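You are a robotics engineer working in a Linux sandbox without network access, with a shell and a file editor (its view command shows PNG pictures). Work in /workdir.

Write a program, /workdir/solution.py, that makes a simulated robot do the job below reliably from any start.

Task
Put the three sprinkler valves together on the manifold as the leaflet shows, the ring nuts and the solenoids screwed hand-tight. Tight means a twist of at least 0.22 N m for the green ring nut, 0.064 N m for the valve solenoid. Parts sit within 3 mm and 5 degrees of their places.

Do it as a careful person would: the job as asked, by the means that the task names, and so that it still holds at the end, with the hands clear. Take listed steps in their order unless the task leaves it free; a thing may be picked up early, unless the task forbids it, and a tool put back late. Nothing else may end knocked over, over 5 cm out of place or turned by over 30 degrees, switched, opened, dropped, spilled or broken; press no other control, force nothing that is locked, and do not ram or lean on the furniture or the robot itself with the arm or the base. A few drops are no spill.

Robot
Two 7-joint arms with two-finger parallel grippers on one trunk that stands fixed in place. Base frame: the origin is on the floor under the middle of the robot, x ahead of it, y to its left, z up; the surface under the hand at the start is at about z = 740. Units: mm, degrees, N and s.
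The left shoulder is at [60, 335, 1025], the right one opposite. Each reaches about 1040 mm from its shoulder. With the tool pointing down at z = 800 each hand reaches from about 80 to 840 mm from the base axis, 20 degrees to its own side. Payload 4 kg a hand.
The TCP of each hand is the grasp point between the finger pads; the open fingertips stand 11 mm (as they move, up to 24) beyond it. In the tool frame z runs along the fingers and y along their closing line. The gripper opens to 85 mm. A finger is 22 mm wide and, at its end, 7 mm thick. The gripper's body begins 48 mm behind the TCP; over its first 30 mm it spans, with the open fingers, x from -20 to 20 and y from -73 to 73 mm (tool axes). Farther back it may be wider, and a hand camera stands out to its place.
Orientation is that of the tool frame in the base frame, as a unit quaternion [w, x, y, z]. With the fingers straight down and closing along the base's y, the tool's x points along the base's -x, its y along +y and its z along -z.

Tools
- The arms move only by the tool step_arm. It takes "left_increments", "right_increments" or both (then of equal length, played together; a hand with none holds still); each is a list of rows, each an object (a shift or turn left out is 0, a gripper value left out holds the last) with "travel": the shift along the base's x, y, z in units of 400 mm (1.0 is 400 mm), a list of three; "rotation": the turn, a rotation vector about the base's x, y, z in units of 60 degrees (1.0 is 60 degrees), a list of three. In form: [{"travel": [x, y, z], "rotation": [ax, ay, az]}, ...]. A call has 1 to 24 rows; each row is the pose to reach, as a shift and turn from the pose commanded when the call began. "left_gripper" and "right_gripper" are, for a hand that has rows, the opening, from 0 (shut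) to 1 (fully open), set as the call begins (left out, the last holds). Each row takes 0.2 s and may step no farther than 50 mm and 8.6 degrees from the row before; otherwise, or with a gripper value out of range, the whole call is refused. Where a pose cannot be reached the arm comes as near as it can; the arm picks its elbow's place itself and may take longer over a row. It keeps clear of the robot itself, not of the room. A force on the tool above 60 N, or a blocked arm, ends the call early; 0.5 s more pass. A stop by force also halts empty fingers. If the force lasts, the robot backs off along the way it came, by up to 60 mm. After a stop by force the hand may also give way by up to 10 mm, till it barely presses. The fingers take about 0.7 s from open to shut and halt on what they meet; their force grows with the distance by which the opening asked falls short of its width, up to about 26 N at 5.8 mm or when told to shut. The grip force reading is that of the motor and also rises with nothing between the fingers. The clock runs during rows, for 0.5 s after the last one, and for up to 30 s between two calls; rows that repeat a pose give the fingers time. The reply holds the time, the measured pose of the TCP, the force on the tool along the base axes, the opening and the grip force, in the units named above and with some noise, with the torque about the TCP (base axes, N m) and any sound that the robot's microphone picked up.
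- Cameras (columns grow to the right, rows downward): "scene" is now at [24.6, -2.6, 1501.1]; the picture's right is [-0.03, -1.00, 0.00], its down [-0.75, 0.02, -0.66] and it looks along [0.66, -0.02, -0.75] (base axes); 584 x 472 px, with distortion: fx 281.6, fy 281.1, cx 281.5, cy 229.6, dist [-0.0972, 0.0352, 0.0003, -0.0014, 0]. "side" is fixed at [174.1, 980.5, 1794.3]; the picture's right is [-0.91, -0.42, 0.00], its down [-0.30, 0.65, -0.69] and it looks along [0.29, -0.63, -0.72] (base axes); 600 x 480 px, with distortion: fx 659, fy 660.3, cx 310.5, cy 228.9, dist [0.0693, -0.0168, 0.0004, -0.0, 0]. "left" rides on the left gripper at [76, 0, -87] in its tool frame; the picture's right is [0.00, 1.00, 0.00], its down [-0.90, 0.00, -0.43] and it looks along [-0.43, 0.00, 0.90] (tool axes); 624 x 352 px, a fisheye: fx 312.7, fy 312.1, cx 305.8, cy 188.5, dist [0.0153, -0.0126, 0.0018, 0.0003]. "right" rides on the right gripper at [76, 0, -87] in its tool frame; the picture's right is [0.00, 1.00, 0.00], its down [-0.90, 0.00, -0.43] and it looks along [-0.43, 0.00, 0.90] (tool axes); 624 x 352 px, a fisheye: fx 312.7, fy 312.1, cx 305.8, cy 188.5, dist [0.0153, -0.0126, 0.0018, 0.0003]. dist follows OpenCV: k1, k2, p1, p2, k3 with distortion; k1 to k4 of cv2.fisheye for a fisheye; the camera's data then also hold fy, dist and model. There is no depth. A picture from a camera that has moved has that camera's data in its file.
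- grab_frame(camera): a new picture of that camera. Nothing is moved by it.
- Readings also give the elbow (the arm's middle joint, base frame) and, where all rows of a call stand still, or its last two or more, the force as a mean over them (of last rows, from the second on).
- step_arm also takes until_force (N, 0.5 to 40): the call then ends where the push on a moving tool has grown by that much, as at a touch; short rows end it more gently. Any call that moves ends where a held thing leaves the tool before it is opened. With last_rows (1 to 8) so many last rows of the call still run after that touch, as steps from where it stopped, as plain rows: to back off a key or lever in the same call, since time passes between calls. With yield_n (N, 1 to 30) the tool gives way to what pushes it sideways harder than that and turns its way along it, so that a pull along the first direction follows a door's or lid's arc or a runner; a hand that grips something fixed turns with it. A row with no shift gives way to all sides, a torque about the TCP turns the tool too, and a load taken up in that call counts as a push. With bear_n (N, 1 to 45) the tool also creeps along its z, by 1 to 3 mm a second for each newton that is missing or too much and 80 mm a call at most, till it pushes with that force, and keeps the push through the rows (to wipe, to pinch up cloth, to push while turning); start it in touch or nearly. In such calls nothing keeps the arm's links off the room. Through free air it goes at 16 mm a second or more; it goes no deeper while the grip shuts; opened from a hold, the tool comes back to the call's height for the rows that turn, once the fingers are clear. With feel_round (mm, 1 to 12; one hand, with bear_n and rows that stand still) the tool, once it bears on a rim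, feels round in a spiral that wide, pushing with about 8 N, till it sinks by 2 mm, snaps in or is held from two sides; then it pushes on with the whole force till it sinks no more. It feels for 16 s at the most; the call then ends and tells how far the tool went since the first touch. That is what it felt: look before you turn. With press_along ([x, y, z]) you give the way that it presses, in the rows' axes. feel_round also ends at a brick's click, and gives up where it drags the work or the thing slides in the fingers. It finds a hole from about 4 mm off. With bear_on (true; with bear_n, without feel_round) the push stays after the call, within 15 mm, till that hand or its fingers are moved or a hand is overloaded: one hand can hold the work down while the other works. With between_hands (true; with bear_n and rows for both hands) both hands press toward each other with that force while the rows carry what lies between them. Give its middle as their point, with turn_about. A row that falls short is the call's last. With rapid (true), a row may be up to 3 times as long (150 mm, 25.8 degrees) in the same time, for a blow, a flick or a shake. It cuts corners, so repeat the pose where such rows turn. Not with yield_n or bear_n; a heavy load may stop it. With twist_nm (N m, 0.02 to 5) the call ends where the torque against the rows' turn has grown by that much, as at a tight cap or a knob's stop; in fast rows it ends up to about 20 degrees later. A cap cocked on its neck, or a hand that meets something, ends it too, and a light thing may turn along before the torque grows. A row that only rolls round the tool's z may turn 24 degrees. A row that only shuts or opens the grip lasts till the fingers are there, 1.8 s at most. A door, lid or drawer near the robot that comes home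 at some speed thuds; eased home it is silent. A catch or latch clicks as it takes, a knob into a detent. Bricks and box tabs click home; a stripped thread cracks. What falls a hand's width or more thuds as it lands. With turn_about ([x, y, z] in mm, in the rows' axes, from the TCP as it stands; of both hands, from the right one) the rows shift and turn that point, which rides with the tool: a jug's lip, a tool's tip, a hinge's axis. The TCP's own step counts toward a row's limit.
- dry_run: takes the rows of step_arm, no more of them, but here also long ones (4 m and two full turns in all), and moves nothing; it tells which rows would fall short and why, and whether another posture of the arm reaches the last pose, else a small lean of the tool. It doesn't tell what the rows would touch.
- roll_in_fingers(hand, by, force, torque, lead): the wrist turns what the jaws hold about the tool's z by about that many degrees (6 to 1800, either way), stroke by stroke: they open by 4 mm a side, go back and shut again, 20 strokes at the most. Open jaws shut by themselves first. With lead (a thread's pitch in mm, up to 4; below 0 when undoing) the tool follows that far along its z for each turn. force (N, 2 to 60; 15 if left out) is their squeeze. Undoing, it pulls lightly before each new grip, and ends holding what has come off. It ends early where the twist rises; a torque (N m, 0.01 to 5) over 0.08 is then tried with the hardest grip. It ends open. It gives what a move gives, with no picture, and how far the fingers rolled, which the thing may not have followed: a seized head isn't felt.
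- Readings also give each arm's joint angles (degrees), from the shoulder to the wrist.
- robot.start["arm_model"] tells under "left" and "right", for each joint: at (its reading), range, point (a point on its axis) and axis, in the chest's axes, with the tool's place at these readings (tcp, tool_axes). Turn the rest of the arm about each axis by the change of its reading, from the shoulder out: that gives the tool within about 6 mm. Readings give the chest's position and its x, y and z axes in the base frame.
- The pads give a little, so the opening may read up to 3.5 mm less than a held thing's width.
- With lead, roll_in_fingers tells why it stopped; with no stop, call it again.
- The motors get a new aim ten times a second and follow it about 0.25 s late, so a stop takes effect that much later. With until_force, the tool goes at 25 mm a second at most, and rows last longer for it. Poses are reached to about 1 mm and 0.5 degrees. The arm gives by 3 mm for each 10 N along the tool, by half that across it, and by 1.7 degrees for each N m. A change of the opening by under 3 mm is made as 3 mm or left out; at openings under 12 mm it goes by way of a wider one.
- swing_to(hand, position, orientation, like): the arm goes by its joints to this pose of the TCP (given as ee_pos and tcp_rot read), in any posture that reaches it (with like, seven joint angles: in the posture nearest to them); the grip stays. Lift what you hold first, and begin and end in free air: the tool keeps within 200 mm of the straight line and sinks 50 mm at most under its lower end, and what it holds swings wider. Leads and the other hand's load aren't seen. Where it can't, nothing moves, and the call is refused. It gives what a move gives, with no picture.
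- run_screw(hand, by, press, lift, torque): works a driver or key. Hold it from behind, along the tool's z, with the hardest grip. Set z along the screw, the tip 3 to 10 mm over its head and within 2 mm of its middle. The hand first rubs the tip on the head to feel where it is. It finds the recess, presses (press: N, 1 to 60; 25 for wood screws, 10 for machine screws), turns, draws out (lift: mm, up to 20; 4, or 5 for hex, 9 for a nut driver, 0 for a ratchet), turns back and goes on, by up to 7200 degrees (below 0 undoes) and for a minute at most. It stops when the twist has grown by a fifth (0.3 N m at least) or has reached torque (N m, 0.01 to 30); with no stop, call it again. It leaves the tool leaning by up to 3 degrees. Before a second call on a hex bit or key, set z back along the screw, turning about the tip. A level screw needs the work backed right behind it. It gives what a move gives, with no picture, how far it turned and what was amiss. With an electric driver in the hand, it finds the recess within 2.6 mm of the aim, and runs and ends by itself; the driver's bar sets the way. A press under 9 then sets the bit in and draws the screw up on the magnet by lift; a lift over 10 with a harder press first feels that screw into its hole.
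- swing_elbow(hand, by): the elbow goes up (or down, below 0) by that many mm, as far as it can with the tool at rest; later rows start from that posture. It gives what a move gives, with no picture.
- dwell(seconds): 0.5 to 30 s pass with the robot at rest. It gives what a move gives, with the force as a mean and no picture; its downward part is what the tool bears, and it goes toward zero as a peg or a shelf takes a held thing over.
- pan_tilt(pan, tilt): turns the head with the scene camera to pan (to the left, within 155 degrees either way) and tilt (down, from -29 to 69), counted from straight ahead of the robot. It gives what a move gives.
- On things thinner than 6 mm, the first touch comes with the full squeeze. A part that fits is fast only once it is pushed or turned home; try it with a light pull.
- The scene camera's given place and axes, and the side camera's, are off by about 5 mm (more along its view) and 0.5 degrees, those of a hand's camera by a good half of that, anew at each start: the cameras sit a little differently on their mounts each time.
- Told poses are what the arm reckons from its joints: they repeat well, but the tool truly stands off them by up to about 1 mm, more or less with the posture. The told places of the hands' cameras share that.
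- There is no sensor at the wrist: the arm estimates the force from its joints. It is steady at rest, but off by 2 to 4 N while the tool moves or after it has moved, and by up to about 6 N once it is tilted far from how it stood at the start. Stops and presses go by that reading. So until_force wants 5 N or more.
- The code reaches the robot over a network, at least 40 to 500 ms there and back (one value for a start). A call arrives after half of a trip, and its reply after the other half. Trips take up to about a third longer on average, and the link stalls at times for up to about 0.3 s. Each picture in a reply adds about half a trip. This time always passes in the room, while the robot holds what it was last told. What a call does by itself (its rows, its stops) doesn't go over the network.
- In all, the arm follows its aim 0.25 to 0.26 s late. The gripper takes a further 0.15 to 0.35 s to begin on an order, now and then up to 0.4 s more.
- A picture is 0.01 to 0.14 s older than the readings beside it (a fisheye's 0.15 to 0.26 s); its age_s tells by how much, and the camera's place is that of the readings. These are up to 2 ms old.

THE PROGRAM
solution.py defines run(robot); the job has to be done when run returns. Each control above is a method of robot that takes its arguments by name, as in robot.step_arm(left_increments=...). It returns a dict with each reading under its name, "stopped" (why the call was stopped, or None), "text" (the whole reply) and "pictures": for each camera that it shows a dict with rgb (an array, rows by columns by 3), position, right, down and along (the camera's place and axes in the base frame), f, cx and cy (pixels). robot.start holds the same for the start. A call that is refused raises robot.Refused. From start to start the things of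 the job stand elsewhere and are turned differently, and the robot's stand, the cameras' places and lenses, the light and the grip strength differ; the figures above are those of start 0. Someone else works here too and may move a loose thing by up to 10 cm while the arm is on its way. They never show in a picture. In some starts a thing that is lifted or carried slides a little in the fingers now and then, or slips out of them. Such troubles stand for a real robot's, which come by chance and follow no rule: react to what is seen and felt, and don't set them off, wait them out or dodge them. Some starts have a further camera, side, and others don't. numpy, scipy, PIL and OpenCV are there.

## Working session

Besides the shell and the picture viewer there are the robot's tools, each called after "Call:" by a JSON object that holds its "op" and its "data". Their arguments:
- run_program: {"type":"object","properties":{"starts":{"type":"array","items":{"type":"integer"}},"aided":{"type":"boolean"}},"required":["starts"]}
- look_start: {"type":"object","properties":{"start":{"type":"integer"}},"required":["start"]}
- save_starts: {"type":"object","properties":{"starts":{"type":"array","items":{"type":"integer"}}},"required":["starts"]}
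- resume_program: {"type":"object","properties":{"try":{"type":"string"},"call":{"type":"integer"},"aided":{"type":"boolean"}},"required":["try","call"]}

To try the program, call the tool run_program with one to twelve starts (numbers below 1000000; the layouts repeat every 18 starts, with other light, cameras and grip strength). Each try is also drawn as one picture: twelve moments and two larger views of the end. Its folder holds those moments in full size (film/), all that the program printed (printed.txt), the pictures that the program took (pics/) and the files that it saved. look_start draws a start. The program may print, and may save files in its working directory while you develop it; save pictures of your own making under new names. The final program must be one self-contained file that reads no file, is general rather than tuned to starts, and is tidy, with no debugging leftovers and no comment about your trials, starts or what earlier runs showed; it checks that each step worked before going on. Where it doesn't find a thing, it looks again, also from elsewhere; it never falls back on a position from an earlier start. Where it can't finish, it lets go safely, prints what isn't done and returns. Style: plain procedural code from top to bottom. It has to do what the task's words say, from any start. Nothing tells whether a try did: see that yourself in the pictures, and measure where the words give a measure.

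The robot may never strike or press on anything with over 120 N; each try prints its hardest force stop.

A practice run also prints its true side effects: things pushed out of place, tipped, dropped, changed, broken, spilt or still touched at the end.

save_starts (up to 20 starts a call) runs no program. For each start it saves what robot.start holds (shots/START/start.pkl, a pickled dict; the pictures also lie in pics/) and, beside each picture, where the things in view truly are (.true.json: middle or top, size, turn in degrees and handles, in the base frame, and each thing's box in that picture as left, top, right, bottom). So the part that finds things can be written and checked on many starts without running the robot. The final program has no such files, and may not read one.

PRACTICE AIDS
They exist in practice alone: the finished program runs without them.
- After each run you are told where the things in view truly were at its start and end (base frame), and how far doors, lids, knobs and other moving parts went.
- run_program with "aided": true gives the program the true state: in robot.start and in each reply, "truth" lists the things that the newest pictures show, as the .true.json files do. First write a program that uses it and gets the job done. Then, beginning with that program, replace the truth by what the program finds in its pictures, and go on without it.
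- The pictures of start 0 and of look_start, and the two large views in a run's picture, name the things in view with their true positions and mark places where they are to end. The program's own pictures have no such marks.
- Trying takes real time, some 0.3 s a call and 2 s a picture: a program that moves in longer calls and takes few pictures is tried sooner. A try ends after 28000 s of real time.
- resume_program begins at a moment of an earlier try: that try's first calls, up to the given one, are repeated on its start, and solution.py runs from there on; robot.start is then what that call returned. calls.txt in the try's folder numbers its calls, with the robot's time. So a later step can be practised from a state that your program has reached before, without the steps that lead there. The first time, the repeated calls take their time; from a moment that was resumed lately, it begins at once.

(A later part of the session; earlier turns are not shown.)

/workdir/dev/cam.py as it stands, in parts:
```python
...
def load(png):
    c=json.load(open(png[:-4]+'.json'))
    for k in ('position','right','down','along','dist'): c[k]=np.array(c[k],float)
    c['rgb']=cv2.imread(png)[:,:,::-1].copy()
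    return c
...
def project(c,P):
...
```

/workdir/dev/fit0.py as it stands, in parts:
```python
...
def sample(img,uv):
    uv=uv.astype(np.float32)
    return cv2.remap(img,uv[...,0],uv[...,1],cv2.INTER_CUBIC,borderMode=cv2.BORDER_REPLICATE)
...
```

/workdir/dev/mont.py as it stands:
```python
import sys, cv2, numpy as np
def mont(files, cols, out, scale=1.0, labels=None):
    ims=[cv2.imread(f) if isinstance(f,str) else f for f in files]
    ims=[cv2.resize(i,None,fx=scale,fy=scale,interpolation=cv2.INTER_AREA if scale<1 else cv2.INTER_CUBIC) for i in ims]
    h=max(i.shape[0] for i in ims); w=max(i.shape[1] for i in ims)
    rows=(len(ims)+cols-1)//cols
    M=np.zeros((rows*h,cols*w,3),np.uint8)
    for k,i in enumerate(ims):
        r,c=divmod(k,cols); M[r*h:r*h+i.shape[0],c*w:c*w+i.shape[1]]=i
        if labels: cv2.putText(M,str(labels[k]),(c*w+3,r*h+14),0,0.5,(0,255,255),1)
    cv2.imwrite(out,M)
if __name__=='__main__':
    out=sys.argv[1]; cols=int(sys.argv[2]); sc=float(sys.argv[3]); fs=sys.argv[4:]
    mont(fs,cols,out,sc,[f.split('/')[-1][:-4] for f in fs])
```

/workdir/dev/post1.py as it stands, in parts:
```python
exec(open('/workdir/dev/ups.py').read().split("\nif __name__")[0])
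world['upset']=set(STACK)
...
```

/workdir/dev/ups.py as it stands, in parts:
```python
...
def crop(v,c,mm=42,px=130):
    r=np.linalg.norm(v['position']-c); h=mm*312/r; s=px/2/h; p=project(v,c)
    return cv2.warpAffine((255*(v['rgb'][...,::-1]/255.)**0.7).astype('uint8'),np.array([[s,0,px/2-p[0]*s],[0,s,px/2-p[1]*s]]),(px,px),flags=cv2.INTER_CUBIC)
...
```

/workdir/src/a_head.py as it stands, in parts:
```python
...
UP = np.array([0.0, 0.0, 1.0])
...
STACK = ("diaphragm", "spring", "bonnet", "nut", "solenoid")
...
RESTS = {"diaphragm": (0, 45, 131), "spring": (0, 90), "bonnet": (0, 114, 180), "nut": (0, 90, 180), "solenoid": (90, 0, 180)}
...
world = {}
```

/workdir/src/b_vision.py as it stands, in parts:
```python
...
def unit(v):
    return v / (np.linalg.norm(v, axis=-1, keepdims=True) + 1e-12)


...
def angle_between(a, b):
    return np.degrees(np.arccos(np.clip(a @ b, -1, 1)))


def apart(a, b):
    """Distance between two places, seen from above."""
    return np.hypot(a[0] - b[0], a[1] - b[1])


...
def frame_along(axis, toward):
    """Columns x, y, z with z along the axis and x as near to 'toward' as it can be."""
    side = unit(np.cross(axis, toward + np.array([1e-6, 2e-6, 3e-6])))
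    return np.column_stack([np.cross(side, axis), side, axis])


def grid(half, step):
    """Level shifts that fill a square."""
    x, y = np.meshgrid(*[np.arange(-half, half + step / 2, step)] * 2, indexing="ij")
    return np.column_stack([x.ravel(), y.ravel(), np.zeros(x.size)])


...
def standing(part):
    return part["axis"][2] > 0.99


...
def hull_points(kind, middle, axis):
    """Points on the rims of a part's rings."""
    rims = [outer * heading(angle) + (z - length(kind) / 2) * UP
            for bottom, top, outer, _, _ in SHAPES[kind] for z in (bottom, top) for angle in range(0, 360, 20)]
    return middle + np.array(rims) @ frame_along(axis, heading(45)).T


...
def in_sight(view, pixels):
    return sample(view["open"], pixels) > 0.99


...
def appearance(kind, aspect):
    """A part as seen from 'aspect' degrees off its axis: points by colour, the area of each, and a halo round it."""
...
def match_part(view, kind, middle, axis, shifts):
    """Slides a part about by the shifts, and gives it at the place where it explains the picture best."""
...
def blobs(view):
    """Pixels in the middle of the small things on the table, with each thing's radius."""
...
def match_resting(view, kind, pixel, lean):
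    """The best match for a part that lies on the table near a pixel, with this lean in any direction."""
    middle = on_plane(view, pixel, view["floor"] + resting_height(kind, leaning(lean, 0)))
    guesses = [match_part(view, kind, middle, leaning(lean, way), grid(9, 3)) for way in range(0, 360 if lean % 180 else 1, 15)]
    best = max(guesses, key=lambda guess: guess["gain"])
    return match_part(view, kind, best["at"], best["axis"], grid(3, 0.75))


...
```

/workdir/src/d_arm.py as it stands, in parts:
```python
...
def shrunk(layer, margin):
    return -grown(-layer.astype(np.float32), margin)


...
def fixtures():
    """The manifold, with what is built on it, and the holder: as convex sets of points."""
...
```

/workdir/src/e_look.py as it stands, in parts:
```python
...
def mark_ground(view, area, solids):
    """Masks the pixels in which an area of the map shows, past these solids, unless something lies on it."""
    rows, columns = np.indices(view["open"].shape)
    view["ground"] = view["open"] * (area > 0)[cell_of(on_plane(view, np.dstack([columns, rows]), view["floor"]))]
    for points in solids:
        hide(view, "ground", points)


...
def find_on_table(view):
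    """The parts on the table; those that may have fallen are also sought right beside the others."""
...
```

```bash
cd /workdir; sed -n 1,60p dev/ups.py; for r in 029_start144 029_start146 032_start153 032_start156 032_start158 032_start160 032_start168; do echo == $r; grep -v "step\|guess\|elbow\|  part" runs/$r/log.txt | grep -B5 "solenoid is not where" | cut -c1-170; done
```

```text
exec(open('/workdir/dev/recall.py').read().split("if __name__")[0])
def upset_cases(runs, maxrange=480, want=lambda t: t['tilt']>10):
    for run in runs:
        for f in sorted(glob.glob(f'/workdir/runs/{run}/view*.pkl')):
            d=pickle.load(open(f,'rb'))
            if d['world']['held'] or not d['truth']: continue
            v=None
            for t in d['truth']:
                kind=t['name'].split()[-1]; c=np.array(t['centre'],float)
                if kind not in STACK[:4] or not want(t) or c[2]>775: continue
                if np.linalg.norm(d['position']-c)>maxrange: continue
                v=v or load(f)
                if in_sight(v,project(v,hull_points(kind,c,UP))).all() and unit(v['position']-c)[2]>0.6: yield f,v,kind,c,t
def crop(v,c,mm=42,px=130):
    r=np.linalg.norm(v['position']-c); h=mm*312/r; s=px/2/h; p=project(v,c)
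    return cv2.warpAffine((255*(v['rgb'][...,::-1]/255.)**0.7).astype('uint8'),np.array([[s,0,px/2-p[0]*s],[0,s,px/2-p[1]*s]]),(px,px),flags=cv2.INTER_CUBIC)
if __name__=='__main__':
    ims=[];cnt=collections.Counter()
    for f,v,kind,c,t in upset_cases(sys.argv[1:]):
        r=np.linalg.norm(v['position']-c); key=(f[:-12],tuple(c),r<260); cnt[key]+=1
        if cnt[key]>2: continue
        im=crop(v,c); cv2.putText(im,f"{kind[:3]}{t['tilt']} {r:.0f}",(2,10),0,0.4,(255,255,255)); ims.append(im)
    print(len(ims),t); mont(ims,8,'dev/m1.png',1)
== 029_start144
506 GRASP solenoid right [ 474.4 -160.3  767.8  145.2   40. ] True cost 21.30 opening 47.60
520 SET DOWN solenoid [ 486.9 -160.   779.3  300.   -49.9] lean 0.00 (548.11, 41.91, 73.48, 329.72, 1235.06)
538 CHOICE solenoid [ 480.  -148.   763.5] left [ 480.  -148.   779.7   90.     0. ] True 0.16
561 VIEW 34 left
567 VIEW 35 left
567 TROUBLE the solenoid is not where it was seen
== 029_start146
442 GRASP solenoid left [395.9 338.5 767.8  67.2  40. ] True cost 21.61 opening 47.60
456 SET DOWN solenoid [528.  394.1 779.   90.  -50.1] lean 0.00 (556.10, 42.34, 74.20, 31.41, 1230.11)
468 CHOICE solenoid [528.  380.  763.5] left [528.  380.  779.7 120.    0. ] True 0.35
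473 VIEW 34 left
479 VIEW 35 left
479 TROUBLE the solenoid is not where it was seen
--
494 GRASP solenoid right [653.3   9.  766.8 284.3 -45. ] True cost 21.60 opening 47.60
508 SET DOWN solenoid [ 545.5 -159.3  779.9   60.    44.7] lean 0.00 (377.73, 105.97, 40.20, 163.68, 1307.26)
526 CHOICE solenoid [ 552.  -148.   763.5] left [ 552.  -148.   779.7  180.     0. ] True 0.17
549 VIEW 37 left
555 VIEW 38 left
555 TROUBLE the solenoid is not where it was seen
== 032_start153
379 GRASP solenoid right [ 347.8 -221.4  767.8  -69.8   40. ] True cost 21.45 opening 47.60
392 SET DOWN solenoid [420.1 -35.  779.3 330.  -50.3] lean 0.00 (596.59, 34.96, 83.57, 329.42, 1206.07)
407 CHOICE solenoid [408.  -28.  763.5] left [408.  -28.  779.7 135.    0. ] True 0.00
427 VIEW 32 left
431 VIEW 33 left
431 TROUBLE the solenoid is not where it was seen
--
1369 on valve 2 bonnet [562.3 -73.7 816.5] [1.17 0.09 0.  ] share 0.61
1369 ===== build solenoid 1
1369 CHOICE solenoid [407.5 -25.6 763.5] left [407.5 -25.6 779.7 165.    0. ] True 5.46
1376 VIEW 71 left
1381 VIEW 72 left
1381 TROUBLE the solenoid is not where it was seen
== 032_start156
1178 GRASP solenoid right [440.6   7.4 767.8 -38.9  40. ] True cost 21.41 opening 47.60
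1191 SET DOWN solenoid [511.2 -64.6 778.2 300.  -49.9] lean 0.00 (575.28, 47.40, 72.36, 322.17, 1219.68)
1204 CHOICE solenoid [504.  -52.  763.5] left [504.  -52.  779.7 135.    0. ] True 0.01
1224 VIEW 67 left
1229 VIEW 68 left
1229 TROUBLE the solenoid is not where it was seen
== 032_start158
1579 GRASP solenoid left [552.6 469.3 767.8  76.5  40. ] True cost 20.51 opening 47.60
1595 SET DOWN solenoid [576.  490.8 779.7  90.  -50. ] lean 0.00 (650.10, 37.53, 89.30, 39.67, 1166.34)
1612 CHOICE solenoid [576.  476.  763.5] left [576.  476.  779.7 135.    0. ] True 0.33
1618 VIEW 71 left
1625 VIEW 72 left
1625 TROUBLE the solenoid is not where it was seen
--
1754 ===== build solenoid 1
1759 VIEW 77 left
1759 CHOICE solenoid [553.4 282.5 763.5] left [553.4 282.5 779.7 180.    0. ] True 0.02
1767 VIEW 78 left
1773 VIEW 79 left
1773 TROUBLE the solenoid is not where it was seen
--
1963 on valve 2 bonnet [624.8 -45.2 816.5] [ 1.79 -0.4   0.  ] share 0.64
1963 ===== build solenoid 2
1963 CHOICE solenoid [554.2 283.6 763.5] left [554.2 283.6 779.7 210.    0. ] True 4.23
1972 VIEW 85 left
1979 VIEW 86 left
1979 TROUBLE the solenoid is not where it was seen
== 032_start160
1313 GRASP solenoid left [393.3 -53.4 767.8   0.6  40. ] True cost 20.56 opening 47.60
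1326 SET DOWN solenoid [420.5 -44.8 779.4  30.  -50. ] lean 0.00 (624.98, 38.97, 84.44, 37.83, 1186.97)
1339 CHOICE solenoid [408.  -52.  763.5] left [408.  -52.  779.7  75.    0. ] True 0.33
1344 VIEW 65 left
1350 VIEW 66 left
1350 TROUBLE the solenoid is not where it was seen
== 032_start168
423 GRASP solenoid left [376.3 405.7 767.8 105.1  40. ] True cost 20.46 opening 47.60
437 SET DOWN solenoid [497.1 704.  779.4 120.  -50.2] lean 0.00 (658.89, 41.24, 87.64, 44.66, 1157.09)
451 CHOICE solenoid [504.  692.  763.5] left [504.  692.  779.7 165.    0. ] True 0.31
457 VIEW 30 left
463 VIEW 31 left
463 TROUBLE the solenoid is not where it was seen
```

```bash
cd /workdir; cat > /tmp/a.py <<'E'
exec(open('/workdir/dev/ups.py').read().split("\nif __name__")[0])
cases=[('029_start144',34),('029_start146',34),('029_start146',37),('032_start150',75),('032_start153',32),('032_start153',71),('032_start156',67),('032_start158',71),('032_start158',78),('032_start160',65),('032_start168',30)]
ims=[]
for run,n in cases:
  for k in (0,1):
    f=f'/workdir/runs/{run}/view{n+k:03d}.pkl'
    d=pickle.load(open(f,'rb')); v=load(f)
    if k==0:
        P=[p for p in d['world']['parts'] if p['kind']=='solenoid' and standing(p)]
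        p=min(P,key=lambda p:apart(p['at'],v['position']))
    T=[t for t in d['truth'] if t['name'].endswith('solenoid')]
    t=min(T,key=lambda t:apart(t['centre'],p['at'])) if T else None
    print(run,n+k,p['at'],t and (t['centre'],t['tilt']))
    im=crop(v,p['at'],mm=55,px=170); cv2.putText(im,f"{run[-3:]} {n+k}",(2,10),0,0.4,(255,255,255)); ims.append(im)
mont(ims,6,'dev/m1.png',1)
E
python3 /tmp/a.py
```

```text
029_start144 34 [ 480.  -148.   763.5] ([480.0, -148.0, 763.0], 0)
029_start144 35 [ 480.  -148.   763.5] ([480.0, -148.0, 763.0], 0)
029_start146 34 [528.  380.  763.5] ([528.0, 380.0, 763.0], 0)
029_start146 35 [528.  380.  763.5] ([528.0, 380.0, 763.0], 0)
029_start146 37 [ 552.  -148.   763.5] ([552.0, -147.0, 763.0], 0)
029_start146 38 [ 552.  -148.   763.5] ([552.0, -147.0, 763.0], 0)
032_start150 75 [552.  524.  763.5] ([553.0, 524.0, 763.0], 0)
032_start150 76 [552.  524.  763.5] ([553.0, 524.0, 763.0], 0)
032_start153 32 [408.  -28.  763.5] ([408.0, -27.0, 763.0], 0)
032_start153 33 [408.  -28.  763.5] ([408.0, -27.0, 763.0], 0)
032_start153 71 [407.5 -25.6 763.5] ([408.0, -27.0, 763.0], 0)
032_start153 72 [407.5 -25.6 763.5] ([408.0, -27.0, 763.0], 0)
032_start156 67 [504.  -52.  763.5] ([504.0, -52.0, 763.0], 0)
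032_start156 68 [504.  -52.  763.5] ([504.0, -52.0, 763.0], 0)
032_start158 71 [576.  476.  763.5] ([576.0, 474.0, 763.0], 0)
032_start158 72 [576.  476.  763.5] ([576.0, 474.0, 763.0], 0)
032_start158 78 [553.4 282.5 763.5] ([554.0, 284.0, 763.0], 0)
032_start158 79 [553.4 282.5 763.5] ([554.0, 284.0, 763.0], 0)
032_start160 65 [408.  -52.  763.5] ([408.0, -52.0, 763.0], 0)
032_start160 66 [408.  -52.  763.5] ([408.0, -52.0, 763.0], 0)
032_start168 30 [504.  692.  763.5] ([504.0, 693.0, 763.0], 0)
032_start168 31 [504.  692.  763.5] ([504.0, 693.0, 763.0], 0)
```

View /workdir/dev/m1.png

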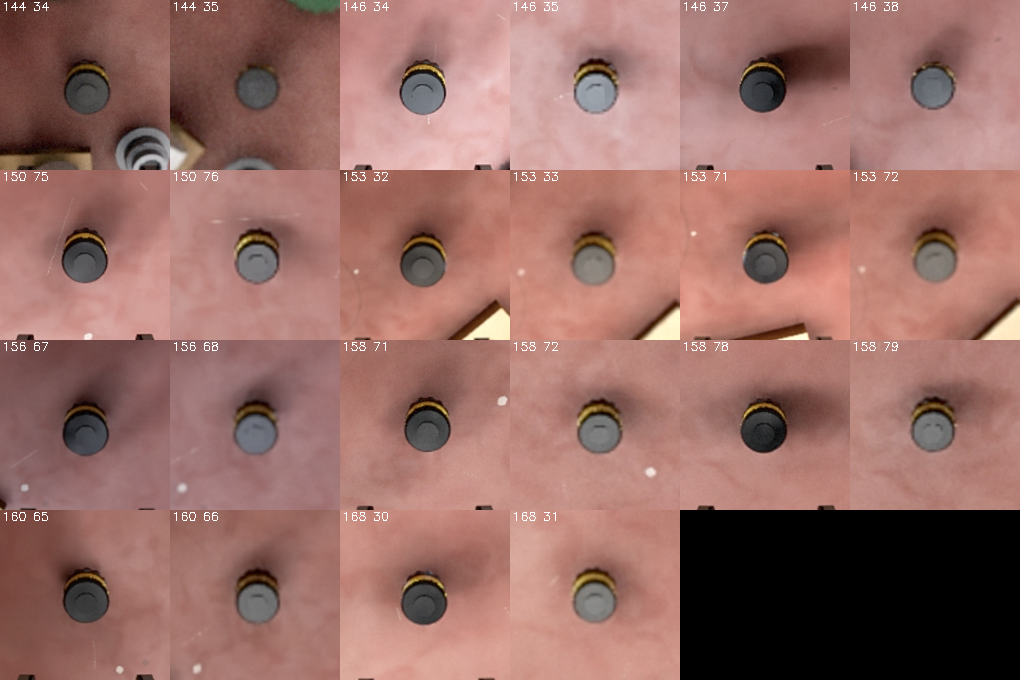

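```bash
cd /workdir; cat dev/recall.py | head -60; cat > /tmp/a.py <<'E'
exec(open('/workdir/dev/ups.py').read().split("\nif __name__")[0])
cases=[('029_start144',34),('029_start146',34),('029_start146',37),('032_start150',75),('032_start153',32),('032_start153',71),('032_start156',67),('032_start158',71),('032_start158',78),('032_start160',65),('032_start168',30)]
for run,n in cases:
  for k in (0,1):
    f=f'/workdir/runs/{run}/view{n+k:03d}.pkl'
    d=pickle.load(open(f,'rb')); v=load(f)
    if k==0:
        P=[p for p in d['world']['parts'] if p['kind']=='solenoid' and standing(p)]
        p=min(P,key=lambda p:apart(p['at'],v['position']))
    v['ground']=v['open'].copy()
    B=[(px,s) for px,s in blobs(v) if np.linalg.norm(px-project(v,p['at']))<30]
    print(run,n+k,'blobs',[(np.round(px-project(v,p['at'])),round(s,1)) for px,s in B])
    for px,s in B[:1]:
        G=[(kind,lean,match_resting(v,kind,px,lean)) for kind in STACK for lean in RESTS[kind]]
        G.sort(key=lambda g:-g[2]['gain'])
        print('    ',[(k_[:3],l,round(g['gain']),round(g['likeness'],2),round(apart(g['at'],p['at']))) for k_,l,g in G[:5]])
E
python3 /tmp/a.py
```

```text
exec(open('/workdir/dev/off.py').read())
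import os, collections
def load(f):
    d=pickle.load(open(f,'rb'))
    v=dict(d); v['rgb']=cv2.imdecode(d['png'],1)[...,::-1].copy()
    v['open']=np.pad(np.ones(np.array(v['rgb'].shape[:2])-6,np.float32),3)
    for p in hand_blocks(int(round(d['width'])))[:6]: hide(v,"open",d['tool'][0]+p@d['tool'][1].T)
    read_colours(v,d['table'])
    for p in d['world']['parts'] or []: p.setdefault('floor',TABLE)
    return v
if __name__=='__main__':
  stat=collections.defaultdict(lambda:[0,0]); false=0
  for run in sys.argv[2:]:
    W=sorted(glob.glob(f'/workdir/runs/{run}/world_*.pkl'))
    if not W: continue
    world.clear(); world.update(pickle.load(open(W[0],'rb'))); world['upset']=set(os.environ.get('UPSET','').split())
    for f in sorted(glob.glob(f'/workdir/runs/{run}/view*.pkl')):
        v=load(f)
        if v['world']['held'] or not v['truth']: continue
        if v['world']['manifold']: world.update(v['world'])
        mark_ground(v, shrunk(world["top"], 6), fixtures()); P=find_on_table(v)
        for t in v['truth']:
            kind=t['name'].split()[-1]; c=np.array(t['centre'],float)
            if kind not in STACK or c[2]>760: continue
            m=match_part(v,kind,c,UP,grid(0,1))
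            if m['shown']<0.95 or m['range']>450 or unit(v['position']-c)[2]<0.6: continue
            ok=any(p['kind']==kind and apart(p['at'],c)<12 for p in P); key=(kind,m['range']<260)
            stat[key][0]+=ok; stat[key][1]+=1
            if not ok and sys.argv[1]=='v': print('miss',f[-24:],kind,c,round(m['range']),[(p['kind'],round(p['likeness'],2)) for p in P if apart(p['at'],c)<30])
        for p in P:
            if world["room"][cell_of(p["at"])] < TABLE + 60 and not any(t['name'].endswith(p['kind']) and apart(t['centre'],p['at'])<20 for t in v['truth']):
                false+=1
                if sys.argv[1]=='v': print('FALSE',f[-24:],p['kind'],p['at'],round(p['likeness'],2),round(p['range']),[t['name'] for t in v['truth'] if apart(t['centre'],p['at'])<40])
  print(sorted(stat.items()),false)
029_start144 34 blobs [(array([2., 5.]), np.float64(17.0))]
     [('spr', 90, 344, np.float64(2.07), 7), ('dia', 131, 302, np.float64(0.27), 8), ('dia', 45, 302, np.float64(0.29), 5), ('dia', 0, 269, np.float64(0.23), 6), ('sol', 0, 227, np.float64(0.27), 1)]
029_start144 35 blobs [(array([2., 1.]), np.float64(14.1))]
     [('spr', 90, 281, np.float64(1.89), 4), ('sol', 0, 206, np.float64(0.28), 4), ('dia', 45, 145, np.float64(0.14), 2), ('sol', 180, 127, np.float64(0.18), 1), ('spr', 0, 103, np.float64(0.87), 5)]
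029_start146 34 blobs [(array([-2.,  6.]), np.float64(16.9))]
     [('dia', 45, 389, np.float64(0.35), 5), ('dia', 0, 340, np.float64(0.29), 6), ('sol', 0, 322, np.float64(0.38), 2), ('spr', 90, 320, np.float64(1.92), 8), ('dia', 131, 294, np.float64(0.26), 7)]
029_start146 35 blobs [(array([-0.,  3.]), np.float64(14.6))]
     [('spr', 90, 315, np.float64(1.9), 9), ('spr', 0, 200, np.float64(1.43), 7), ('dia', 45, 200, np.float64(0.2), 4), ('sol', 0, 157, np.float64(0.16), 1), ('dia', 131, 122, np.float64(0.11), 9)]
029_start146 37 blobs [(array([-3.,  3.]), np.float64(17.0))]
     [('dia', 45, 394, np.float64(0.36), 4), ('dia', 0, 378, np.float64(0.32), 3), ('sol', 0, 362, np.float64(0.37), 6), ('spr', 90, 260, np.float64(1.56), 5), ('sol', 180, 260, np.float64(0.27), 2)]
029_start146 38 blobs [(array([-1.,  1.]), np.float64(14.4))]
     [('spr', 90, 264, np.float64(1.78), 3), ('sol', 0, 263, np.float64(0.36), 3), ('sol', 180, 166, np.float64(0.24), 2), ('dia', 45, 156, np.float64(0.16), 1), ('spr', 0, 110, np.float64(0.94), 5)]
032_start150 75 blobs [(array([-1.,  4.]), np.float64(17.0))]
     [('dia', 45, 347, np.float64(0.31), 5), ('dia', 0, 335, np.float64(0.29), 5), ('spr', 90, 306, np.float64(1.84), 6), ('sol', 0, 274, np.float64(0.28), 2), ('spr', 0, 200, np.float64(1.43), 12)]
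032_start150 76 blobs [(array([1., 2.]), np.float64(14.8))]
     [('spr', 90, 305, np.float64(1.84), 9), ('spr', 0, 201, np.float64(1.44), 7), ('sol', 0, 189, np.float64(0.2), 2), ('dia', 45, 159, np.float64(0.16), 5), ('dia', 131, 107, np.float64(0.11), 4)]
032_start153 32 blobs [(array([-3., 10.]), np.float64(16.8))]
     [('dia', 45, 309, np.float64(0.28), 8), ('spr', 90, 305, np.float64(1.83), 9), ('dia', 0, 278, np.float64(0.24), 7), ('sol', 0, 259, np.float64(0.27), 2), ('spr', 0, 204, np.float64(1.46), 12)]
032_start153 33 blobs [(array([-2.,  4.]), np.float64(13.7))]
     [('spr', 90, 304, np.float64(1.83), 11), ('spr', 0, 194, np.float64(1.39), 12), ('sol', 0, 108, np.float64(0.11), 1), ('dia', 45, 89, np.float64(0.09), 6), ('dia', 131, 25, np.float64(0.02), 7)]
032_start153 71 blobs [(array([1., 6.]), np.float64(16.7))]
     [('dia', 45, 376, np.float64(0.38), 3), ('dia', 0, 360, np.float64(0.31), 4), ('spr', 90, 273, np.float64(1.71), 6), ('sol', 0, 264, np.float64(0.27), 6), ('sol', 180, 228, np.float64(0.27), 2)]
032_start153 72 blobs [(array([ 0., -2.]), np.float64(13.7))]
     [('spr', 90, 304, np.float64(1.83), 8), ('spr', 0, 198, np.float64(1.42), 7), ('dia', 45, 115, np.float64(0.11), 3), ('sol', 0, 99, np.float64(0.1), 1), ('dia', 0, 36, np.float64(0.03), 3)]
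032_start156 67 blobs [(array([0., 7.]), np.float64(16.7))]
     [('dia', 45, 396, np.float64(0.36), 4), ('dia', 0, 344, np.float64(0.3), 6), ('sol', 0, 333, np.float64(0.39), 0), ('spr', 90, 309, np.float64(1.86), 8), ('dia', 131, 281, np.float64(0.25), 9)]
032_start156 68 blobs [(array([0., 3.]), np.float64(14.0))]
     [('spr', 90, 319, np.float64(1.92), 10), ('spr', 0, 200, np.float64(1.43), 8), ('dia', 45, 151, np.float64(0.15), 5), ('dia', 131, 110, np.float64(0.1), 8), ('sol', 0, 98, np.float64(0.1), 0)]
032_start158 71 blobs [(array([2., 3.]), np.float64(17.0))]
     [('dia', 45, 388, np.float64(0.35), 3), ('dia', 0, 360, np.float64(0.31), 4), ('sol', 0, 358, np.float64(0.42), 3), ('spr', 90, 301, np.float64(1.81), 5), ('sol', 180, 218, np.float64(0.22), 1)]
032_start158 72 blobs [(array([2., 3.]), np.float64(14.5))]
     [('spr', 90, 303, np.float64(1.82), 10), ('spr', 0, 197, np.float64(1.41), 8), ('sol', 0, 184, np.float64(0.19), 3), ('dia', 45, 144, np.float64(0.14), 3), ('dia', 0, 80, np.float64(0.07), 6)]
032_start158 78 blobs [(array([-2.,  4.]), np.float64(16.9))]
     [('dia', 45, 380, np.float64(0.34), 2), ('dia', 0, 330, np.float64(0.28), 2), ('sol', 0, 303, np.float64(0.31), 6), ('spr', 90, 266, np.float64(1.6), 6), ('sol', 180, 214, np.float64(0.22), 1)]
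032_start158 79 blobs [(array([-2.,  2.]), np.float64(14.4))]
     [('spr', 90, 311, np.float64(1.87), 8), ('spr', 0, 197, np.float64(1.41), 6), ('dia', 45, 176, np.float64(0.18), 2), ('sol', 0, 149, np.float64(0.15), 2), ('dia', 0, 101, np.float64(0.09), 3)]
032_start160 65 blobs [(array([1., 5.]), np.float64(16.9))]
     [('dia', 45, 360, np.float64(0.34), 3), ('dia', 0, 323, np.float64(0.28), 4), ('spr', 90, 292, np.float64(1.76), 7), ('sol', 0, 277, np.float64(0.29), 6), ('spr', 0, 204, np.float64(1.46), 11)]
032_start160 66 blobs [(array([1., 1.]), np.float64(14.9))]
     [('spr', 90, 325, np.float64(1.95), 10), ('spr', 0, 201, np.float64(1.44), 7), ('dia', 45, 191, np.float64(0.19), 5), ('dia', 131, 148, np.float64(0.13), 10), ('dia', 0, 125, np.float64(0.11), 5)]
032_start168 30 blobs [(array([-2.,  8.]), np.float64(16.8))]
     [('dia', 45, 334, np.float64(0.32), 5), ('dia', 0, 330, np.float64(0.28), 5), ('sol', 0, 270, np.float64(0.28), 7), ('spr', 90, 265, np.float64(1.6), 7), ('sol', 180, 190, np.float64(0.2), 3)]
032_start168 31 blobs [(array([-1.,  2.]), np.float64(13.6))]
     [('spr', 90, 306, np.float64(1.84), 9), ('spr', 0, 198, np.float64(1.42), 7), ('sol', 0, 162, np.float64(0.17), 2), ('dia', 45, 116, np.float64(0.12), 4), ('dia', 131, 74, np.float64(0.07), 5)]
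```

```bash
cd /workdir; cat src/c_edges.py
```

```text
# ---------------------------------------------------------------- fine measuring by edges

def rectangle(x, half_x, half_y, count):
    """Points and tangents along the sides of a level rectangle."""
    along = np.linspace(-0.85, 0.85, count)[:, None]
    ex, ey = heading(0), heading(90)
    return ([(x * ex + along * half_x * ex + side * half_y * ey, ex) for side in (-1, 1)]
            + [(x * ex + along * half_y * ey + side * half_x * ex, ey) for side in (-1, 1)])


@lru_cache(maxsize=None)
def creases(kind):
    """The circles, as (radius, height), along which a round thing's surface bends or changes its colour."""
    colours, circles = [ring[4] for ring in SHAPES[kind]] + [None], []
    for r, z in {(r, z) for bottom, top, outer, inner, _ in SHAPES[kind] for r in (outer, inner) for z in (bottom, top) if r}:
        beside = np.array([[r + out, 0, z + up - length(kind) / 2] for out in (-0.3, 0.3) for up in (-0.3, 0.3)])
        a, b, c, d = (colours[ring] for ring in ring_at(kind, beside))
        if (a, b) != (c, d) and (a, c) != (b, d):
            circles.append((r, z))
    return sorted(circles)


def edges(kind, eye):
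    """The edges that show from 'eye', as points and tangents in the thing's own frame."""
    if kind == "holder":
        lines = rectangle(0, HOLDER_SIZE[0] / 2, HOLDER_SIZE[1] / 2, 30)
        for x in HOLES:
            lines += rectangle(x, HOLE_WIDTH / 2, HOLE_WIDTH / 2, 6)
    else:
        lines = []
        for bottom, top, outer, _, _ in SHAPES[kind]:
            graze = np.degrees(np.arccos(min(1.0, outer / (np.hypot(eye[0], eye[1]) + 1e-9))))
            heights = (np.arange(bottom + 1, top - 0.9, 1.5) - length(kind) / 2)[:, None] * UP
            lines += [(outer * heading(bearing(eye) + side * graze) + heights, UP) for side in (-1, 1)]
        outward = np.array([heading(angle) for angle in np.arange(0, 360, 7.5)])
        lines += [(r * outward + (z - length(kind) / 2) * UP, np.cross(UP, outward)) for r, z in creases(kind)]
    points = np.vstack([line for line, _ in lines])
    tangents = np.vstack([np.broadcast_to(tangent, line.shape) for line, tangent in lines])
    if kind == "holder":
        return points, tangents
    shown = (ring_at(kind, points[:, None] + unit(eye - points)[:, None] * np.arange(0.7, 60, 0.7)[:, None]) < 0).all(1)
    return points[shown], tangents[shown]


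def edges_in_view(view, kind, middle, frame):
    """A thing's edges that a picture shows: points in the thing's frame, their pixels and their normals."""
    points, tangents = edges(kind, (view["position"] - middle) @ frame)
    pixels = project(view, middle + points @ frame.T)
    along = unit(project(view, middle + (points + 0.1 * tangents) @ frame.T) - pixels)
    shown = in_sight(view, pixels)
    return points[shown], pixels[shown], along[shown, ::-1] * [1, -1]


def strongest_edges(view, pixels, normals, span):
    """The strongest edge along each normal within 'span' pixels, and whether there is one."""
    steps = np.arange(-span - 0.75, span + 0.76, 0.25)
    line = pixels[:, None] + steps[:, None] * normals[:, None]
    values = sum(sample(view["smooth"], line + k * normals[:, None, ::-1] * [1, -1]) for k in (-1, 0, 1)) / 3
    slope = np.linalg.norm(values[:, 6:] - values[:, :-6], axis=2)
    peak, rows = np.clip(slope.argmax(1), 1, slope.shape[1] - 2), np.arange(len(pixels))
    before, top, after = slope[rows, peak - 1], slope[rows, peak], slope[rows, peak + 1]
    offset = steps[peak + 3] + 0.25 * np.clip(0.5 * (before - after) / (before - 2 * top + after - 1e-9), -1, 1)
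    return pixels + offset[:, None] * normals, (top >= before) & (top >= after) & (top > 5)


def best_shift(view, kind, middle, frame, shifts):
    """The shift that lays a thing's edges best on the picture's, and how strong these are."""
    _, pixels, normals = edges_in_view(view, kind, middle, frame)
    if len(pixels) < 15:
        return np.zeros(3), 0.0
    moved = pixels + (project(view, middle + shifts) - project(view, middle))[:, None]
    ahead, behind = (np.log(sample(view["smooth"], moved + side * normals) + 20) for side in (1, -1))
    strength = np.minimum(np.linalg.norm(ahead - behind, axis=2), 0.35).mean(1)
    return shifts[strength.argmax()], strength.max()


def fit_edges(kind, views, place, start, spans):
    """Adjusts the values 'start' till the edges fit; place(values, view) gives the view, the thing's middle and its frame.

    Gives the values and the share of the edges that were found where they belong.
    """
    values = np.array(start, float)
    for span in spans:
        pairs, expected = [], 0
        for view in views:
            seen, middle, frame = place(values, view)
            points, pixels, normals = edges_in_view(seen, kind, middle, frame)
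            if len(points):
                pixels, found = strongest_edges(seen, pixels, normals, span)
                pairs.append((view, points[found], pixels[found], normals[found]))
                expected += len(points)
        if sum(len(pair[1]) for pair in pairs) < 15:
            return values, 0.0

        def misses(trial):
            out = [0.03 * (trial - start)]
            for view, points, pixels, normals in pairs:
                seen, middle, frame = place(trial, view)
                out.append(((project(seen, middle + points @ frame.T) - pixels) * normals).sum(1))
            return np.concatenate(out)

        result = least_squares(misses, values, loss="cauchy", f_scale=span / 4, max_nfev=15)
        values = result.x
    return values, np.sum(abs(result.fun[len(values):]) < 0.9) / expected


def measure(view, kind, middle, axis, within):
    """Measures a round thing at a known height; gives its middle, its axis and the share of its edges found."""
    def place(values, seen):
        return seen, middle + [*values[:2], 0], turned(values[2]) @ frame

    frame = frame_along(axis, heading(45))
    shift, _ = best_shift(view, kind, middle, frame, grid(within, 0.5))
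    values, share = fit_edges(kind, [view], place, [*shift[:2], 0], (2, 2, 1.5) if abs(axis[2]) > 0.99 else (4, 3, 2, 1.5))
    return middle + [*values[:2], 0], turned(values[2]) @ axis, share


def coil_axis(view, middle):
    """The axis of a lying spring: the picture changes most along it, and least along the coils."""
    def change(points, way):
        ahead, behind = (sample(view["smooth"], project(view, points + side * 0.7 * heading(way))) for side in (1, -1))
        return np.abs(ahead - behind).mean()

    top = middle + grid(4, 0.5) + 0.8 * radius("spring") * unit(view["position"] - middle)
    return heading(max(range(0, 180, 5), key=lambda way: change(top, way) / (change(top, way + 90) + 1)))


def measure_loose(view, part):
    """A loose part as measured by its edges, with how well it then fits the picture; 0 where they don't show."""
    kind, middle, axis, share = part["kind"], part["at"], part["axis"], 1.0
    if kind == "spring" and not standing(part):
        axis = coil_axis(view, middle)
    else:
        middle, axis, share = measure(view, kind, middle, axis, 2.5)
    _, strength = best_shift(view, kind, middle, frame_along(axis, heading(45)), grid(1, 0.5))
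    fit = part["gain"] * strength ** (0.5 if kind == "spring" else 1.5) * (1.12 if standing(part) else 1)
    log("  guess", kind, middle, "lean", angle_between(axis, UP), "share", share, "fit", float(fit))  #dbg
    return {**part, "at": middle, "axis": axis, "fit": fit if share > 0.3 else 0.0}


def remounted(view, error):
    """The view from a camera that sits off its told place by error[:3] and is turned by error[3:], in its own axes."""
    return {**view, "position": view["position"] + error[:3] @ view["axes"],
            "axes": Rotation.from_rotvec(error[3:6], degrees=True).as_matrix() @ view["axes"]}
```

```bash
cd /workdir; cat > /tmp/a.py <<'E'
exec(open('/workdir/dev/ups.py').read().split("\nif __name__")[0])
out=[]
for f in sorted(glob.glob('/workdir/runs/029_*/view*.pkl')+glob.glob('/workdir/runs/032_*/view*.pkl')):
    d=pickle.load(open(f,'rb'))
    if not d['truth'] or d['world']['held']: continue
    v=None
    for t in d['truth']:
        c=np.array(t['centre'],float)
        if t['name'].endswith('solenoid') and t['tilt']<5 and c[2]<770 and np.linalg.norm(d['position']-c)<520:
            v=v or load(f)
            if in_sight(v,project(v,hull_points('solenoid',c,UP))).all():
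                px=project(v,c+[0,0,20]+grid(6,2))
                L=np.median(sample(v['look'],px),axis=0)
                out.append((f,c,np.linalg.norm(d['position']-c),np.degrees(np.arccos(unit(d['position']-c)[2])),L))
pickle.dump(out,open('/tmp/stand.pkl','wb'))
print(len(out))
A=np.array([[o[2],o[3],*o[4]] for o in out])
for lo,hi in ((0,220),(220,400),(400,600)):
  for a0,a1 in ((0,12),(12,25),(25,70)):
    m=(A[:,0]>lo)&(A[:,0]<=hi)&(A[:,1]>=a0)&(A[:,1]<a1)
    if m.sum(): print(lo,hi,a0,a1,m.sum(),'red',np.percentile(A[m,2],[0,50,100]).round(2),'yel',np.percentile(A[m,4],[0,50,100]).round(2),'bright',np.percentile(A[m,5],[0,10,50,90,100]).round(2))
E
python3 /tmp/a.py
```

```text
127
0 220 12 25 74 red [0. 0. 0.] yel [0. 0. 0.] bright [-0.8 -0.8 -0.3 -0.2  0.1]
0 220 25 70 3 red [0. 0. 0.] yel [0. 0. 0.] bright [-0.7 -0.6 -0.3 -0.1 -0.1]
220 400 0 12 2 red [0. 0. 0.] yel [0. 0. 0.] bright [-0.  -0.   0.   0.1  0.1]
220 400 12 25 11 red [0. 0. 0.] yel [0. 0. 0.] bright [0.  0.  0.1 0.1 0.2]
220 400 25 70 10 red [0. 0. 1.] yel [0. 0. 0.] bright [-0.6 -0.5 -0.2  0.1  0.2]
400 600 12 25 9 red [0. 0. 0.] yel [0. 0. 0.] bright [-0.6 -0.2  0.1  0.1  0.2]
400 600 25 70 18 red [0. 0. 1.] yel [0. 0. 0.] bright [-0.8 -0.8 -0.3  0.1  0.1]
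```

```bash
cd /workdir; cat > /tmp/a.py <<'E'
exec(open('/workdir/dev/ups.py').read().split("\nif __name__")[0])
np.set_printoptions(precision=2)
for run,n,c in (('032_start153',33,[408,-27,763.5]),('032_start153',32,[408,-27,763.5]),('032_start150',75,[553,524,763.5]),('032_start156',68,[504,-52,763.5])):
    v=load(f'/workdir/runs/{run}/view{n:03d}.pkl'); v['ground']=v['open'].copy(); c=np.array(c,float)
    m=match_part(v,'solenoid',c,UP,grid(3,0.75)); c=m['at']
    eye=unit(v['position']-c); patches,area,halo=appearance('solenoid',int(round(angle_between(eye,UP)/6))*6); fr=frame_along(UP,eye)
    print(run,n,angle_between(eye,UP),m['gain'],m['likeness'])
    for col,pts in patches:
        px=project(v,c+pts@fr.T)
        print('   ',col,round(len(pts)*area),sample(v['look'],px).mean(0),sample(v['gain'][col],px).mean().round(2), pts[:,2].min().round(1), pts[:,2].max().round(1))
E
python3 /tmp/a.py
```

```text
032_start153 33 16.0901490197097 107.19715 0.11051455663658094
    black 121 [ 1.    0.    0.26 -0.61] -0.46 -15.3 -4.6
    black 51 [ 1.    0.    0.87 -0.63] -0.44 -4.5 0.9
    yellow 87 [ 0.99  0.    0.91 -0.31] -0.91 2.0 11.7
    black 465 [ 0.31  0.    0.17 -0.17] 0.38 12.8 18.5
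    black 119 [0.   0.   0.   0.07] 0.72 18.7 23.4
032_start153 32 14.959838528521203 310.86276 0.3657188284941881
    black 92 [ 1.    0.    0.44 -0.58] -0.49 -15.5 -4.6
    black 29 [ 0.99  0.    0.99 -0.1 ] -0.9 -4.2 1.6
    yellow 58 [0.98 0.   0.95 0.39] 0.05 2.3 11.8
    black 465 [ 0.25  0.    0.11 -0.31] 0.62 13.5 18.5
    black 119 [0.   0.   0.   0.01] 0.78 18.6 23.4
032_start150 75 15.169081625050916 278.90152 0.28753261131267965
    black 121 [ 1.    0.    0.15 -0.55] -0.51 -15.3 -4.6
    black 51 [ 0.99  0.    0.83 -0.42] -0.63 -4.5 0.9
    yellow 87 [0.98 0.   0.9  0.4 ] -0.03 2.0 11.7
    black 465 [ 0.29  0.    0.11 -0.37] 0.6 12.8 18.5
    black 119 [0.   0.   0.   0.05] 0.75 18.7 23.4
032_start156 68 16.078137232906634 98.73519 0.10179072292849181
    black 121 [ 1.    0.    0.27 -0.68] -0.4 -15.3 -4.6
    black 51 [ 1.    0.    0.88 -0.67] -0.41 -4.5 0.9
    yellow 87 [ 1.    0.    0.89 -0.45] -1.12 2.0 11.7
    black 465 [ 0.28  0.    0.11 -0.12] 0.4 12.8 18.5
    black 119 [0.   0.   0.   0.13] 0.67 18.7 23.4
```

```bash
cd /workdir; cat dev/off.py; cat > dev/stand.py <<'E'
exec(open('/workdir/dev/ups.py').read().split("\nif __name__")[0])
from multiprocessing import Pool
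def one(job):
    f,c,rng,asp,L=job
    run=os.path.dirname(f); W=sorted(glob.glob(run+'/world_*.pkl'))
    world.clear(); world.update(pickle.load(open(W[0],'rb'))); v=load(f); world.update(v['world'])
    res=[]
    for ups in ({'solenoid'},set(STACK)):
        world['upset']=ups
        mark_ground(v, shrunk(world["top"], 6), fixtures()); P=find_on_table(v)
        near=[p for p in P if apart(p['at'],c)<26]
        m=match_part(v,'solenoid',c,UP,grid(3,1))
        res.append((near[0]['kind'][:3]+str(round(angle_between(near[0]['axis'],UP))),round(float(near[0]['likeness']),2),round(float(near[0]['free']),2)) if near else ('none',round(float(m['likeness']),2),round(float(m['shown']),2)))
    return f[-24:],round(rng),round(asp),res
if __name__=='__main__':
    J=pickle.load(open('/tmp/stand.pkl','rb'))
    R=Pool(8).map(one,J)
    for lo,hi in ((0,220),(220,400),(400,600)):
        for k in (0,1): print(lo,hi,k,collections.Counter(r[3][k][0] for r in R if lo<r[1]<=hi), np.percentile([r[3][k][1] for r in R if lo<r[1]<=hi and r[3][k][0]=='sol0'] or [0],[0,10,50]).round(2).tolist())
    if len(sys.argv)>1:
        for r in R:
            if any(x[0]!='sol0' for x in r[3]): print(r)
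E
nproc; cp /tmp/stand.pkl dev/stand.pkl; OMP_NUM_THREADS=1 python3 dev/stand.py
```

```text
import sys,glob,pickle,time,json; sys.path.insert(0,'/workdir/dev')
from mont import mont
_src=''.join(open(f).read() for f in sorted(glob.glob('/workdir/src/*.py')))
exec(compile(_src,'sol','exec'))
def log(*a): print(*[fmt(x) for x in a])
def view_of(run,n,setworld=False):
    d=pickle.load(open(glob.glob(f'/workdir/runs/{run}*/view{n:03d}.pkl')[0],'rb'))
    v=dict(d); v['rgb']=cv2.imdecode(d['png'],1)[...,::-1].copy()
    v['open']=np.pad(np.ones(np.array(v['rgb'].shape[:2])-6,np.float32),3)
    for p in hand_blocks(int(round(d['width'])))[:6]: hide(v,"open",d['tool'][0]+p@d['tool'][1].T)
    read_colours(v,d['table'])
    if setworld: world.update(d['world'])
    return v
def pic(v,gamma=0.75,mask=True):
    im=(255*(v['rgb'][...,::-1]/255.)**gamma).astype('uint8').copy()
    if mask: cv2.drawContours(im,cv2.findContours((v['open']>0).astype('uint8'),cv2.RETR_LIST,cv2.CHAIN_APPROX_NONE)[0],-1,(255,0,255),1)
    return im
def drawn(v,kind,middle,axis=UP,s=3,h=60,gamma=0.6,frame=None,im=None,col=(255,255,0)):
    P,U,N=edges_in_view(v,kind,middle,frame_along(axis,heading(45)) if frame is None else frame); c=project(v,middle)
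    M=np.array([[s,0,h*s-c[0]*s],[0,s,h*s-c[1]*s]])
    im=cv2.warpAffine((255*(v['rgb'][...,::-1]/255.)**gamma).astype('uint8'),M,(int(2*h*s),int(2*h*s)),flags=cv2.INTER_CUBIC)
    for u in U: cv2.circle(im,tuple(int(k) for k in np.round(M@[*u,1])),0 if s<3 else 1,col,-1)
    return im
def mapim(H,parts=()):
    im=cv2.applyColorMap(np.clip((H-740)**.5*14,0,255).astype('uint8'),cv2.COLORMAP_TURBO)
    im[~world['top']]//=2
    return np.ascontiguousarray(im[::-1,::-1])
2
0 220 0 Counter({'sol0': 65, 'dia0': 10, 'none': 2}) [0.28, 0.33, 0.45]
0 220 1 Counter({'sol0': 58, 'dia45': 18, 'dia131': 1}) [0.28, 0.36, 0.46]
220 400 0 Counter({'none': 15, 'sol0': 8}) [0.28, 0.29, 0.4]
220 400 1 Counter({'none': 17, 'sol0': 6}) [0.29, 0.34, 0.43]
400 600 0 Counter({'none': 14, 'sol0': 13}) [0.26, 0.28, 0.37]
400 600 1 Counter({'none': 15, 'sol0': 12}) [0.26, 0.29, 0.37]
```

```bash
cd /workdir; cat > /tmp/a.py <<'E'
exec(open('/workdir/dev/ups.py').read().split("\nif __name__")[0])
np.set_printoptions(precision=2)
S=collections.defaultdict(list)
def add(v,c,axis,key):
    m=match_part(v,'solenoid',c,axis,grid(3,0.75)); c=m['at']
    eye=unit(v['position']-c); patches,area,halo=appearance('solenoid',int(round(angle_between(eye,axis)/6))*6); fr=frame_along(axis,eye)
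    for i,(col,pts) in enumerate(patches):
        S[key,col,round(pts[:,2].max()/6)].append(sample(v['look'],project(v,c+pts@fr.T)).mean(0))
for f,c,rng,asp,L in pickle.load(open('/tmp/stand.pkl','rb')):
    if rng<220 and np.random.rand()<0.6: continue
    v=load(f); v['ground']=v['open'].copy(); add(v,c,UP,('stand',rng<220,int(asp//12)*12))
for f in sorted(glob.glob('/workdir/runs/032_*/view00[3-6].pkl')):
    v=load(f); v['ground']=v['open'].copy()
    for t in v['truth']:
        c=np.array(t['centre'],float)
        if t['name'].endswith('solenoid') and np.linalg.norm(v['position']-c)<480 and in_sight(v,project(v,hull_points('solenoid',c,UP))).all():
            m=match_resting(v,'solenoid',project(v,c),90); add(v,m['at'],m['axis'],('lie',False,0))
for k in sorted(S): 
    if len(S[k])>2: print(k,len(S[k]),np.median(S[k],0),np.std(S[k],0))
E
python3 /tmp/a.py
```

```text
(('lie', False, 0), 'black', -1) 44 [ 0.39  0.    0.04 -0.48] [0.08 0.   0.06 0.13]
(('lie', False, 0), 'black', 0) 44 [ 0.28  0.    0.43 -0.18] [0.08 0.   0.11 0.16]
(('lie', False, 0), 'black', 3) 44 [ 0.49  0.    0.38 -0.42] [0.15 0.   0.16 0.17]
(('lie', False, 0), 'black', 4) 40 [ 0.68  0.    0.   -0.63] [0.22 0.   0.02 0.26]
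(('lie', False, 0), 'brass', -3) 44 [ 0.98  0.    0.75 -0.36] [0.1  0.01 0.26 0.28]
(('lie', False, 0), 'yellow', 2) 44 [0.18 0.   0.97 0.72] [0.08 0.   0.05 0.07]
(('stand', np.False_, 12), 'black', -1) 18 [ 0.99  0.    0.34 -0.65] [0.02 0.   0.12 0.07]
(('stand', np.False_, 12), 'black', 0) 18 [ 1.    0.    0.88 -0.59] [0.02 0.   0.06 0.08]
(('stand', np.False_, 12), 'black', 3) 18 [ 0.28  0.    0.11 -0.16] [0.05 0.   0.03 0.05]
(('stand', np.False_, 12), 'black', 4) 18 [0.   0.   0.   0.07] [0.   0.   0.   0.05]
(('stand', np.False_, 12), 'yellow', 2) 18 [ 0.96  0.    0.9  -0.39] [0.06 0.   0.06 0.15]
(('stand', np.False_, 24), 'black', -1) 12 [ 0.99  0.    0.24 -0.69] [0.03 0.   0.15 0.1 ]
(('stand', np.False_, 24), 'black', 0) 12 [ 0.96  0.    0.92 -0.43] [0.13 0.   0.15 0.3 ]
(('stand', np.False_, 24), 'black', 3) 12 [ 0.38  0.    0.2  -0.29] [0.06 0.   0.06 0.18]
(('stand', np.False_, 24), 'black', 4) 12 [ 0.    0.    0.   -0.18] [0.02 0.   0.   0.3 ]
(('stand', np.False_, 24), 'yellow', 2) 12 [0.83 0.   0.96 0.1 ] [0.2  0.   0.09 0.37]
(('stand', np.False_, 36), 'black', -1) 10 [ 0.92  0.    0.15 -0.7 ] [0.08 0.   0.06 0.21]
(('stand', np.False_, 36), 'black', 0) 10 [ 0.94  0.    0.56 -0.48] [0.06 0.   0.19 0.27]
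(('stand', np.False_, 36), 'black', 3) 10 [ 0.51  0.    0.15 -0.3 ] [0.1  0.   0.04 0.13]
(('stand', np.False_, 36), 'black', 4) 10 [ 0.03  0.    0.   -0.52] [0.24 0.   0.   0.2 ]
(('stand', np.False_, 36), 'yellow', 2) 10 [0.78 0.   0.94 0.12] [0.09 0.   0.19 0.22]
(('stand', np.False_, 48), 'black', -1) 7 [ 0.81  0.    0.03 -0.41] [0.12 0.   0.02 0.21]
(('stand', np.False_, 48), 'black', 0) 7 [ 0.87  0.    0.34 -0.22] [0.08 0.   0.05 0.24]
(('stand', np.False_, 48), 'black', 3) 7 [ 0.52  0.    0.13 -0.3 ] [0.13 0.   0.01 0.18]
(('stand', np.False_, 48), 'black', 4) 7 [ 0.42  0.    0.   -0.55] [0.35 0.   0.   0.25]
(('stand', np.False_, 48), 'yellow', 2) 7 [0.87 0.   0.62 0.35] [0.06 0.   0.21 0.15]
(('stand', np.True_, 12), 'black', -1) 36 [ 0.98  0.    0.38 -0.51] [0.03 0.   0.12 0.07]
(('stand', np.True_, 12), 'black', 0) 36 [ 0.94  0.    0.95 -0.  ] [0.12 0.   0.06 0.24]
(('stand', np.True_, 12), 'black', 3) 36 [ 0.26  0.    0.11 -0.41] [0.04 0.   0.02 0.11]
(('stand', np.True_, 12), 'black', 4) 36 [ 0.    0.    0.   -0.19] [0.01 0.   0.   0.19]
(('stand', np.True_, 12), 'yellow', 2) 36 [0.91 0.   0.95 0.47] [0.19 0.   0.02 0.16]
```

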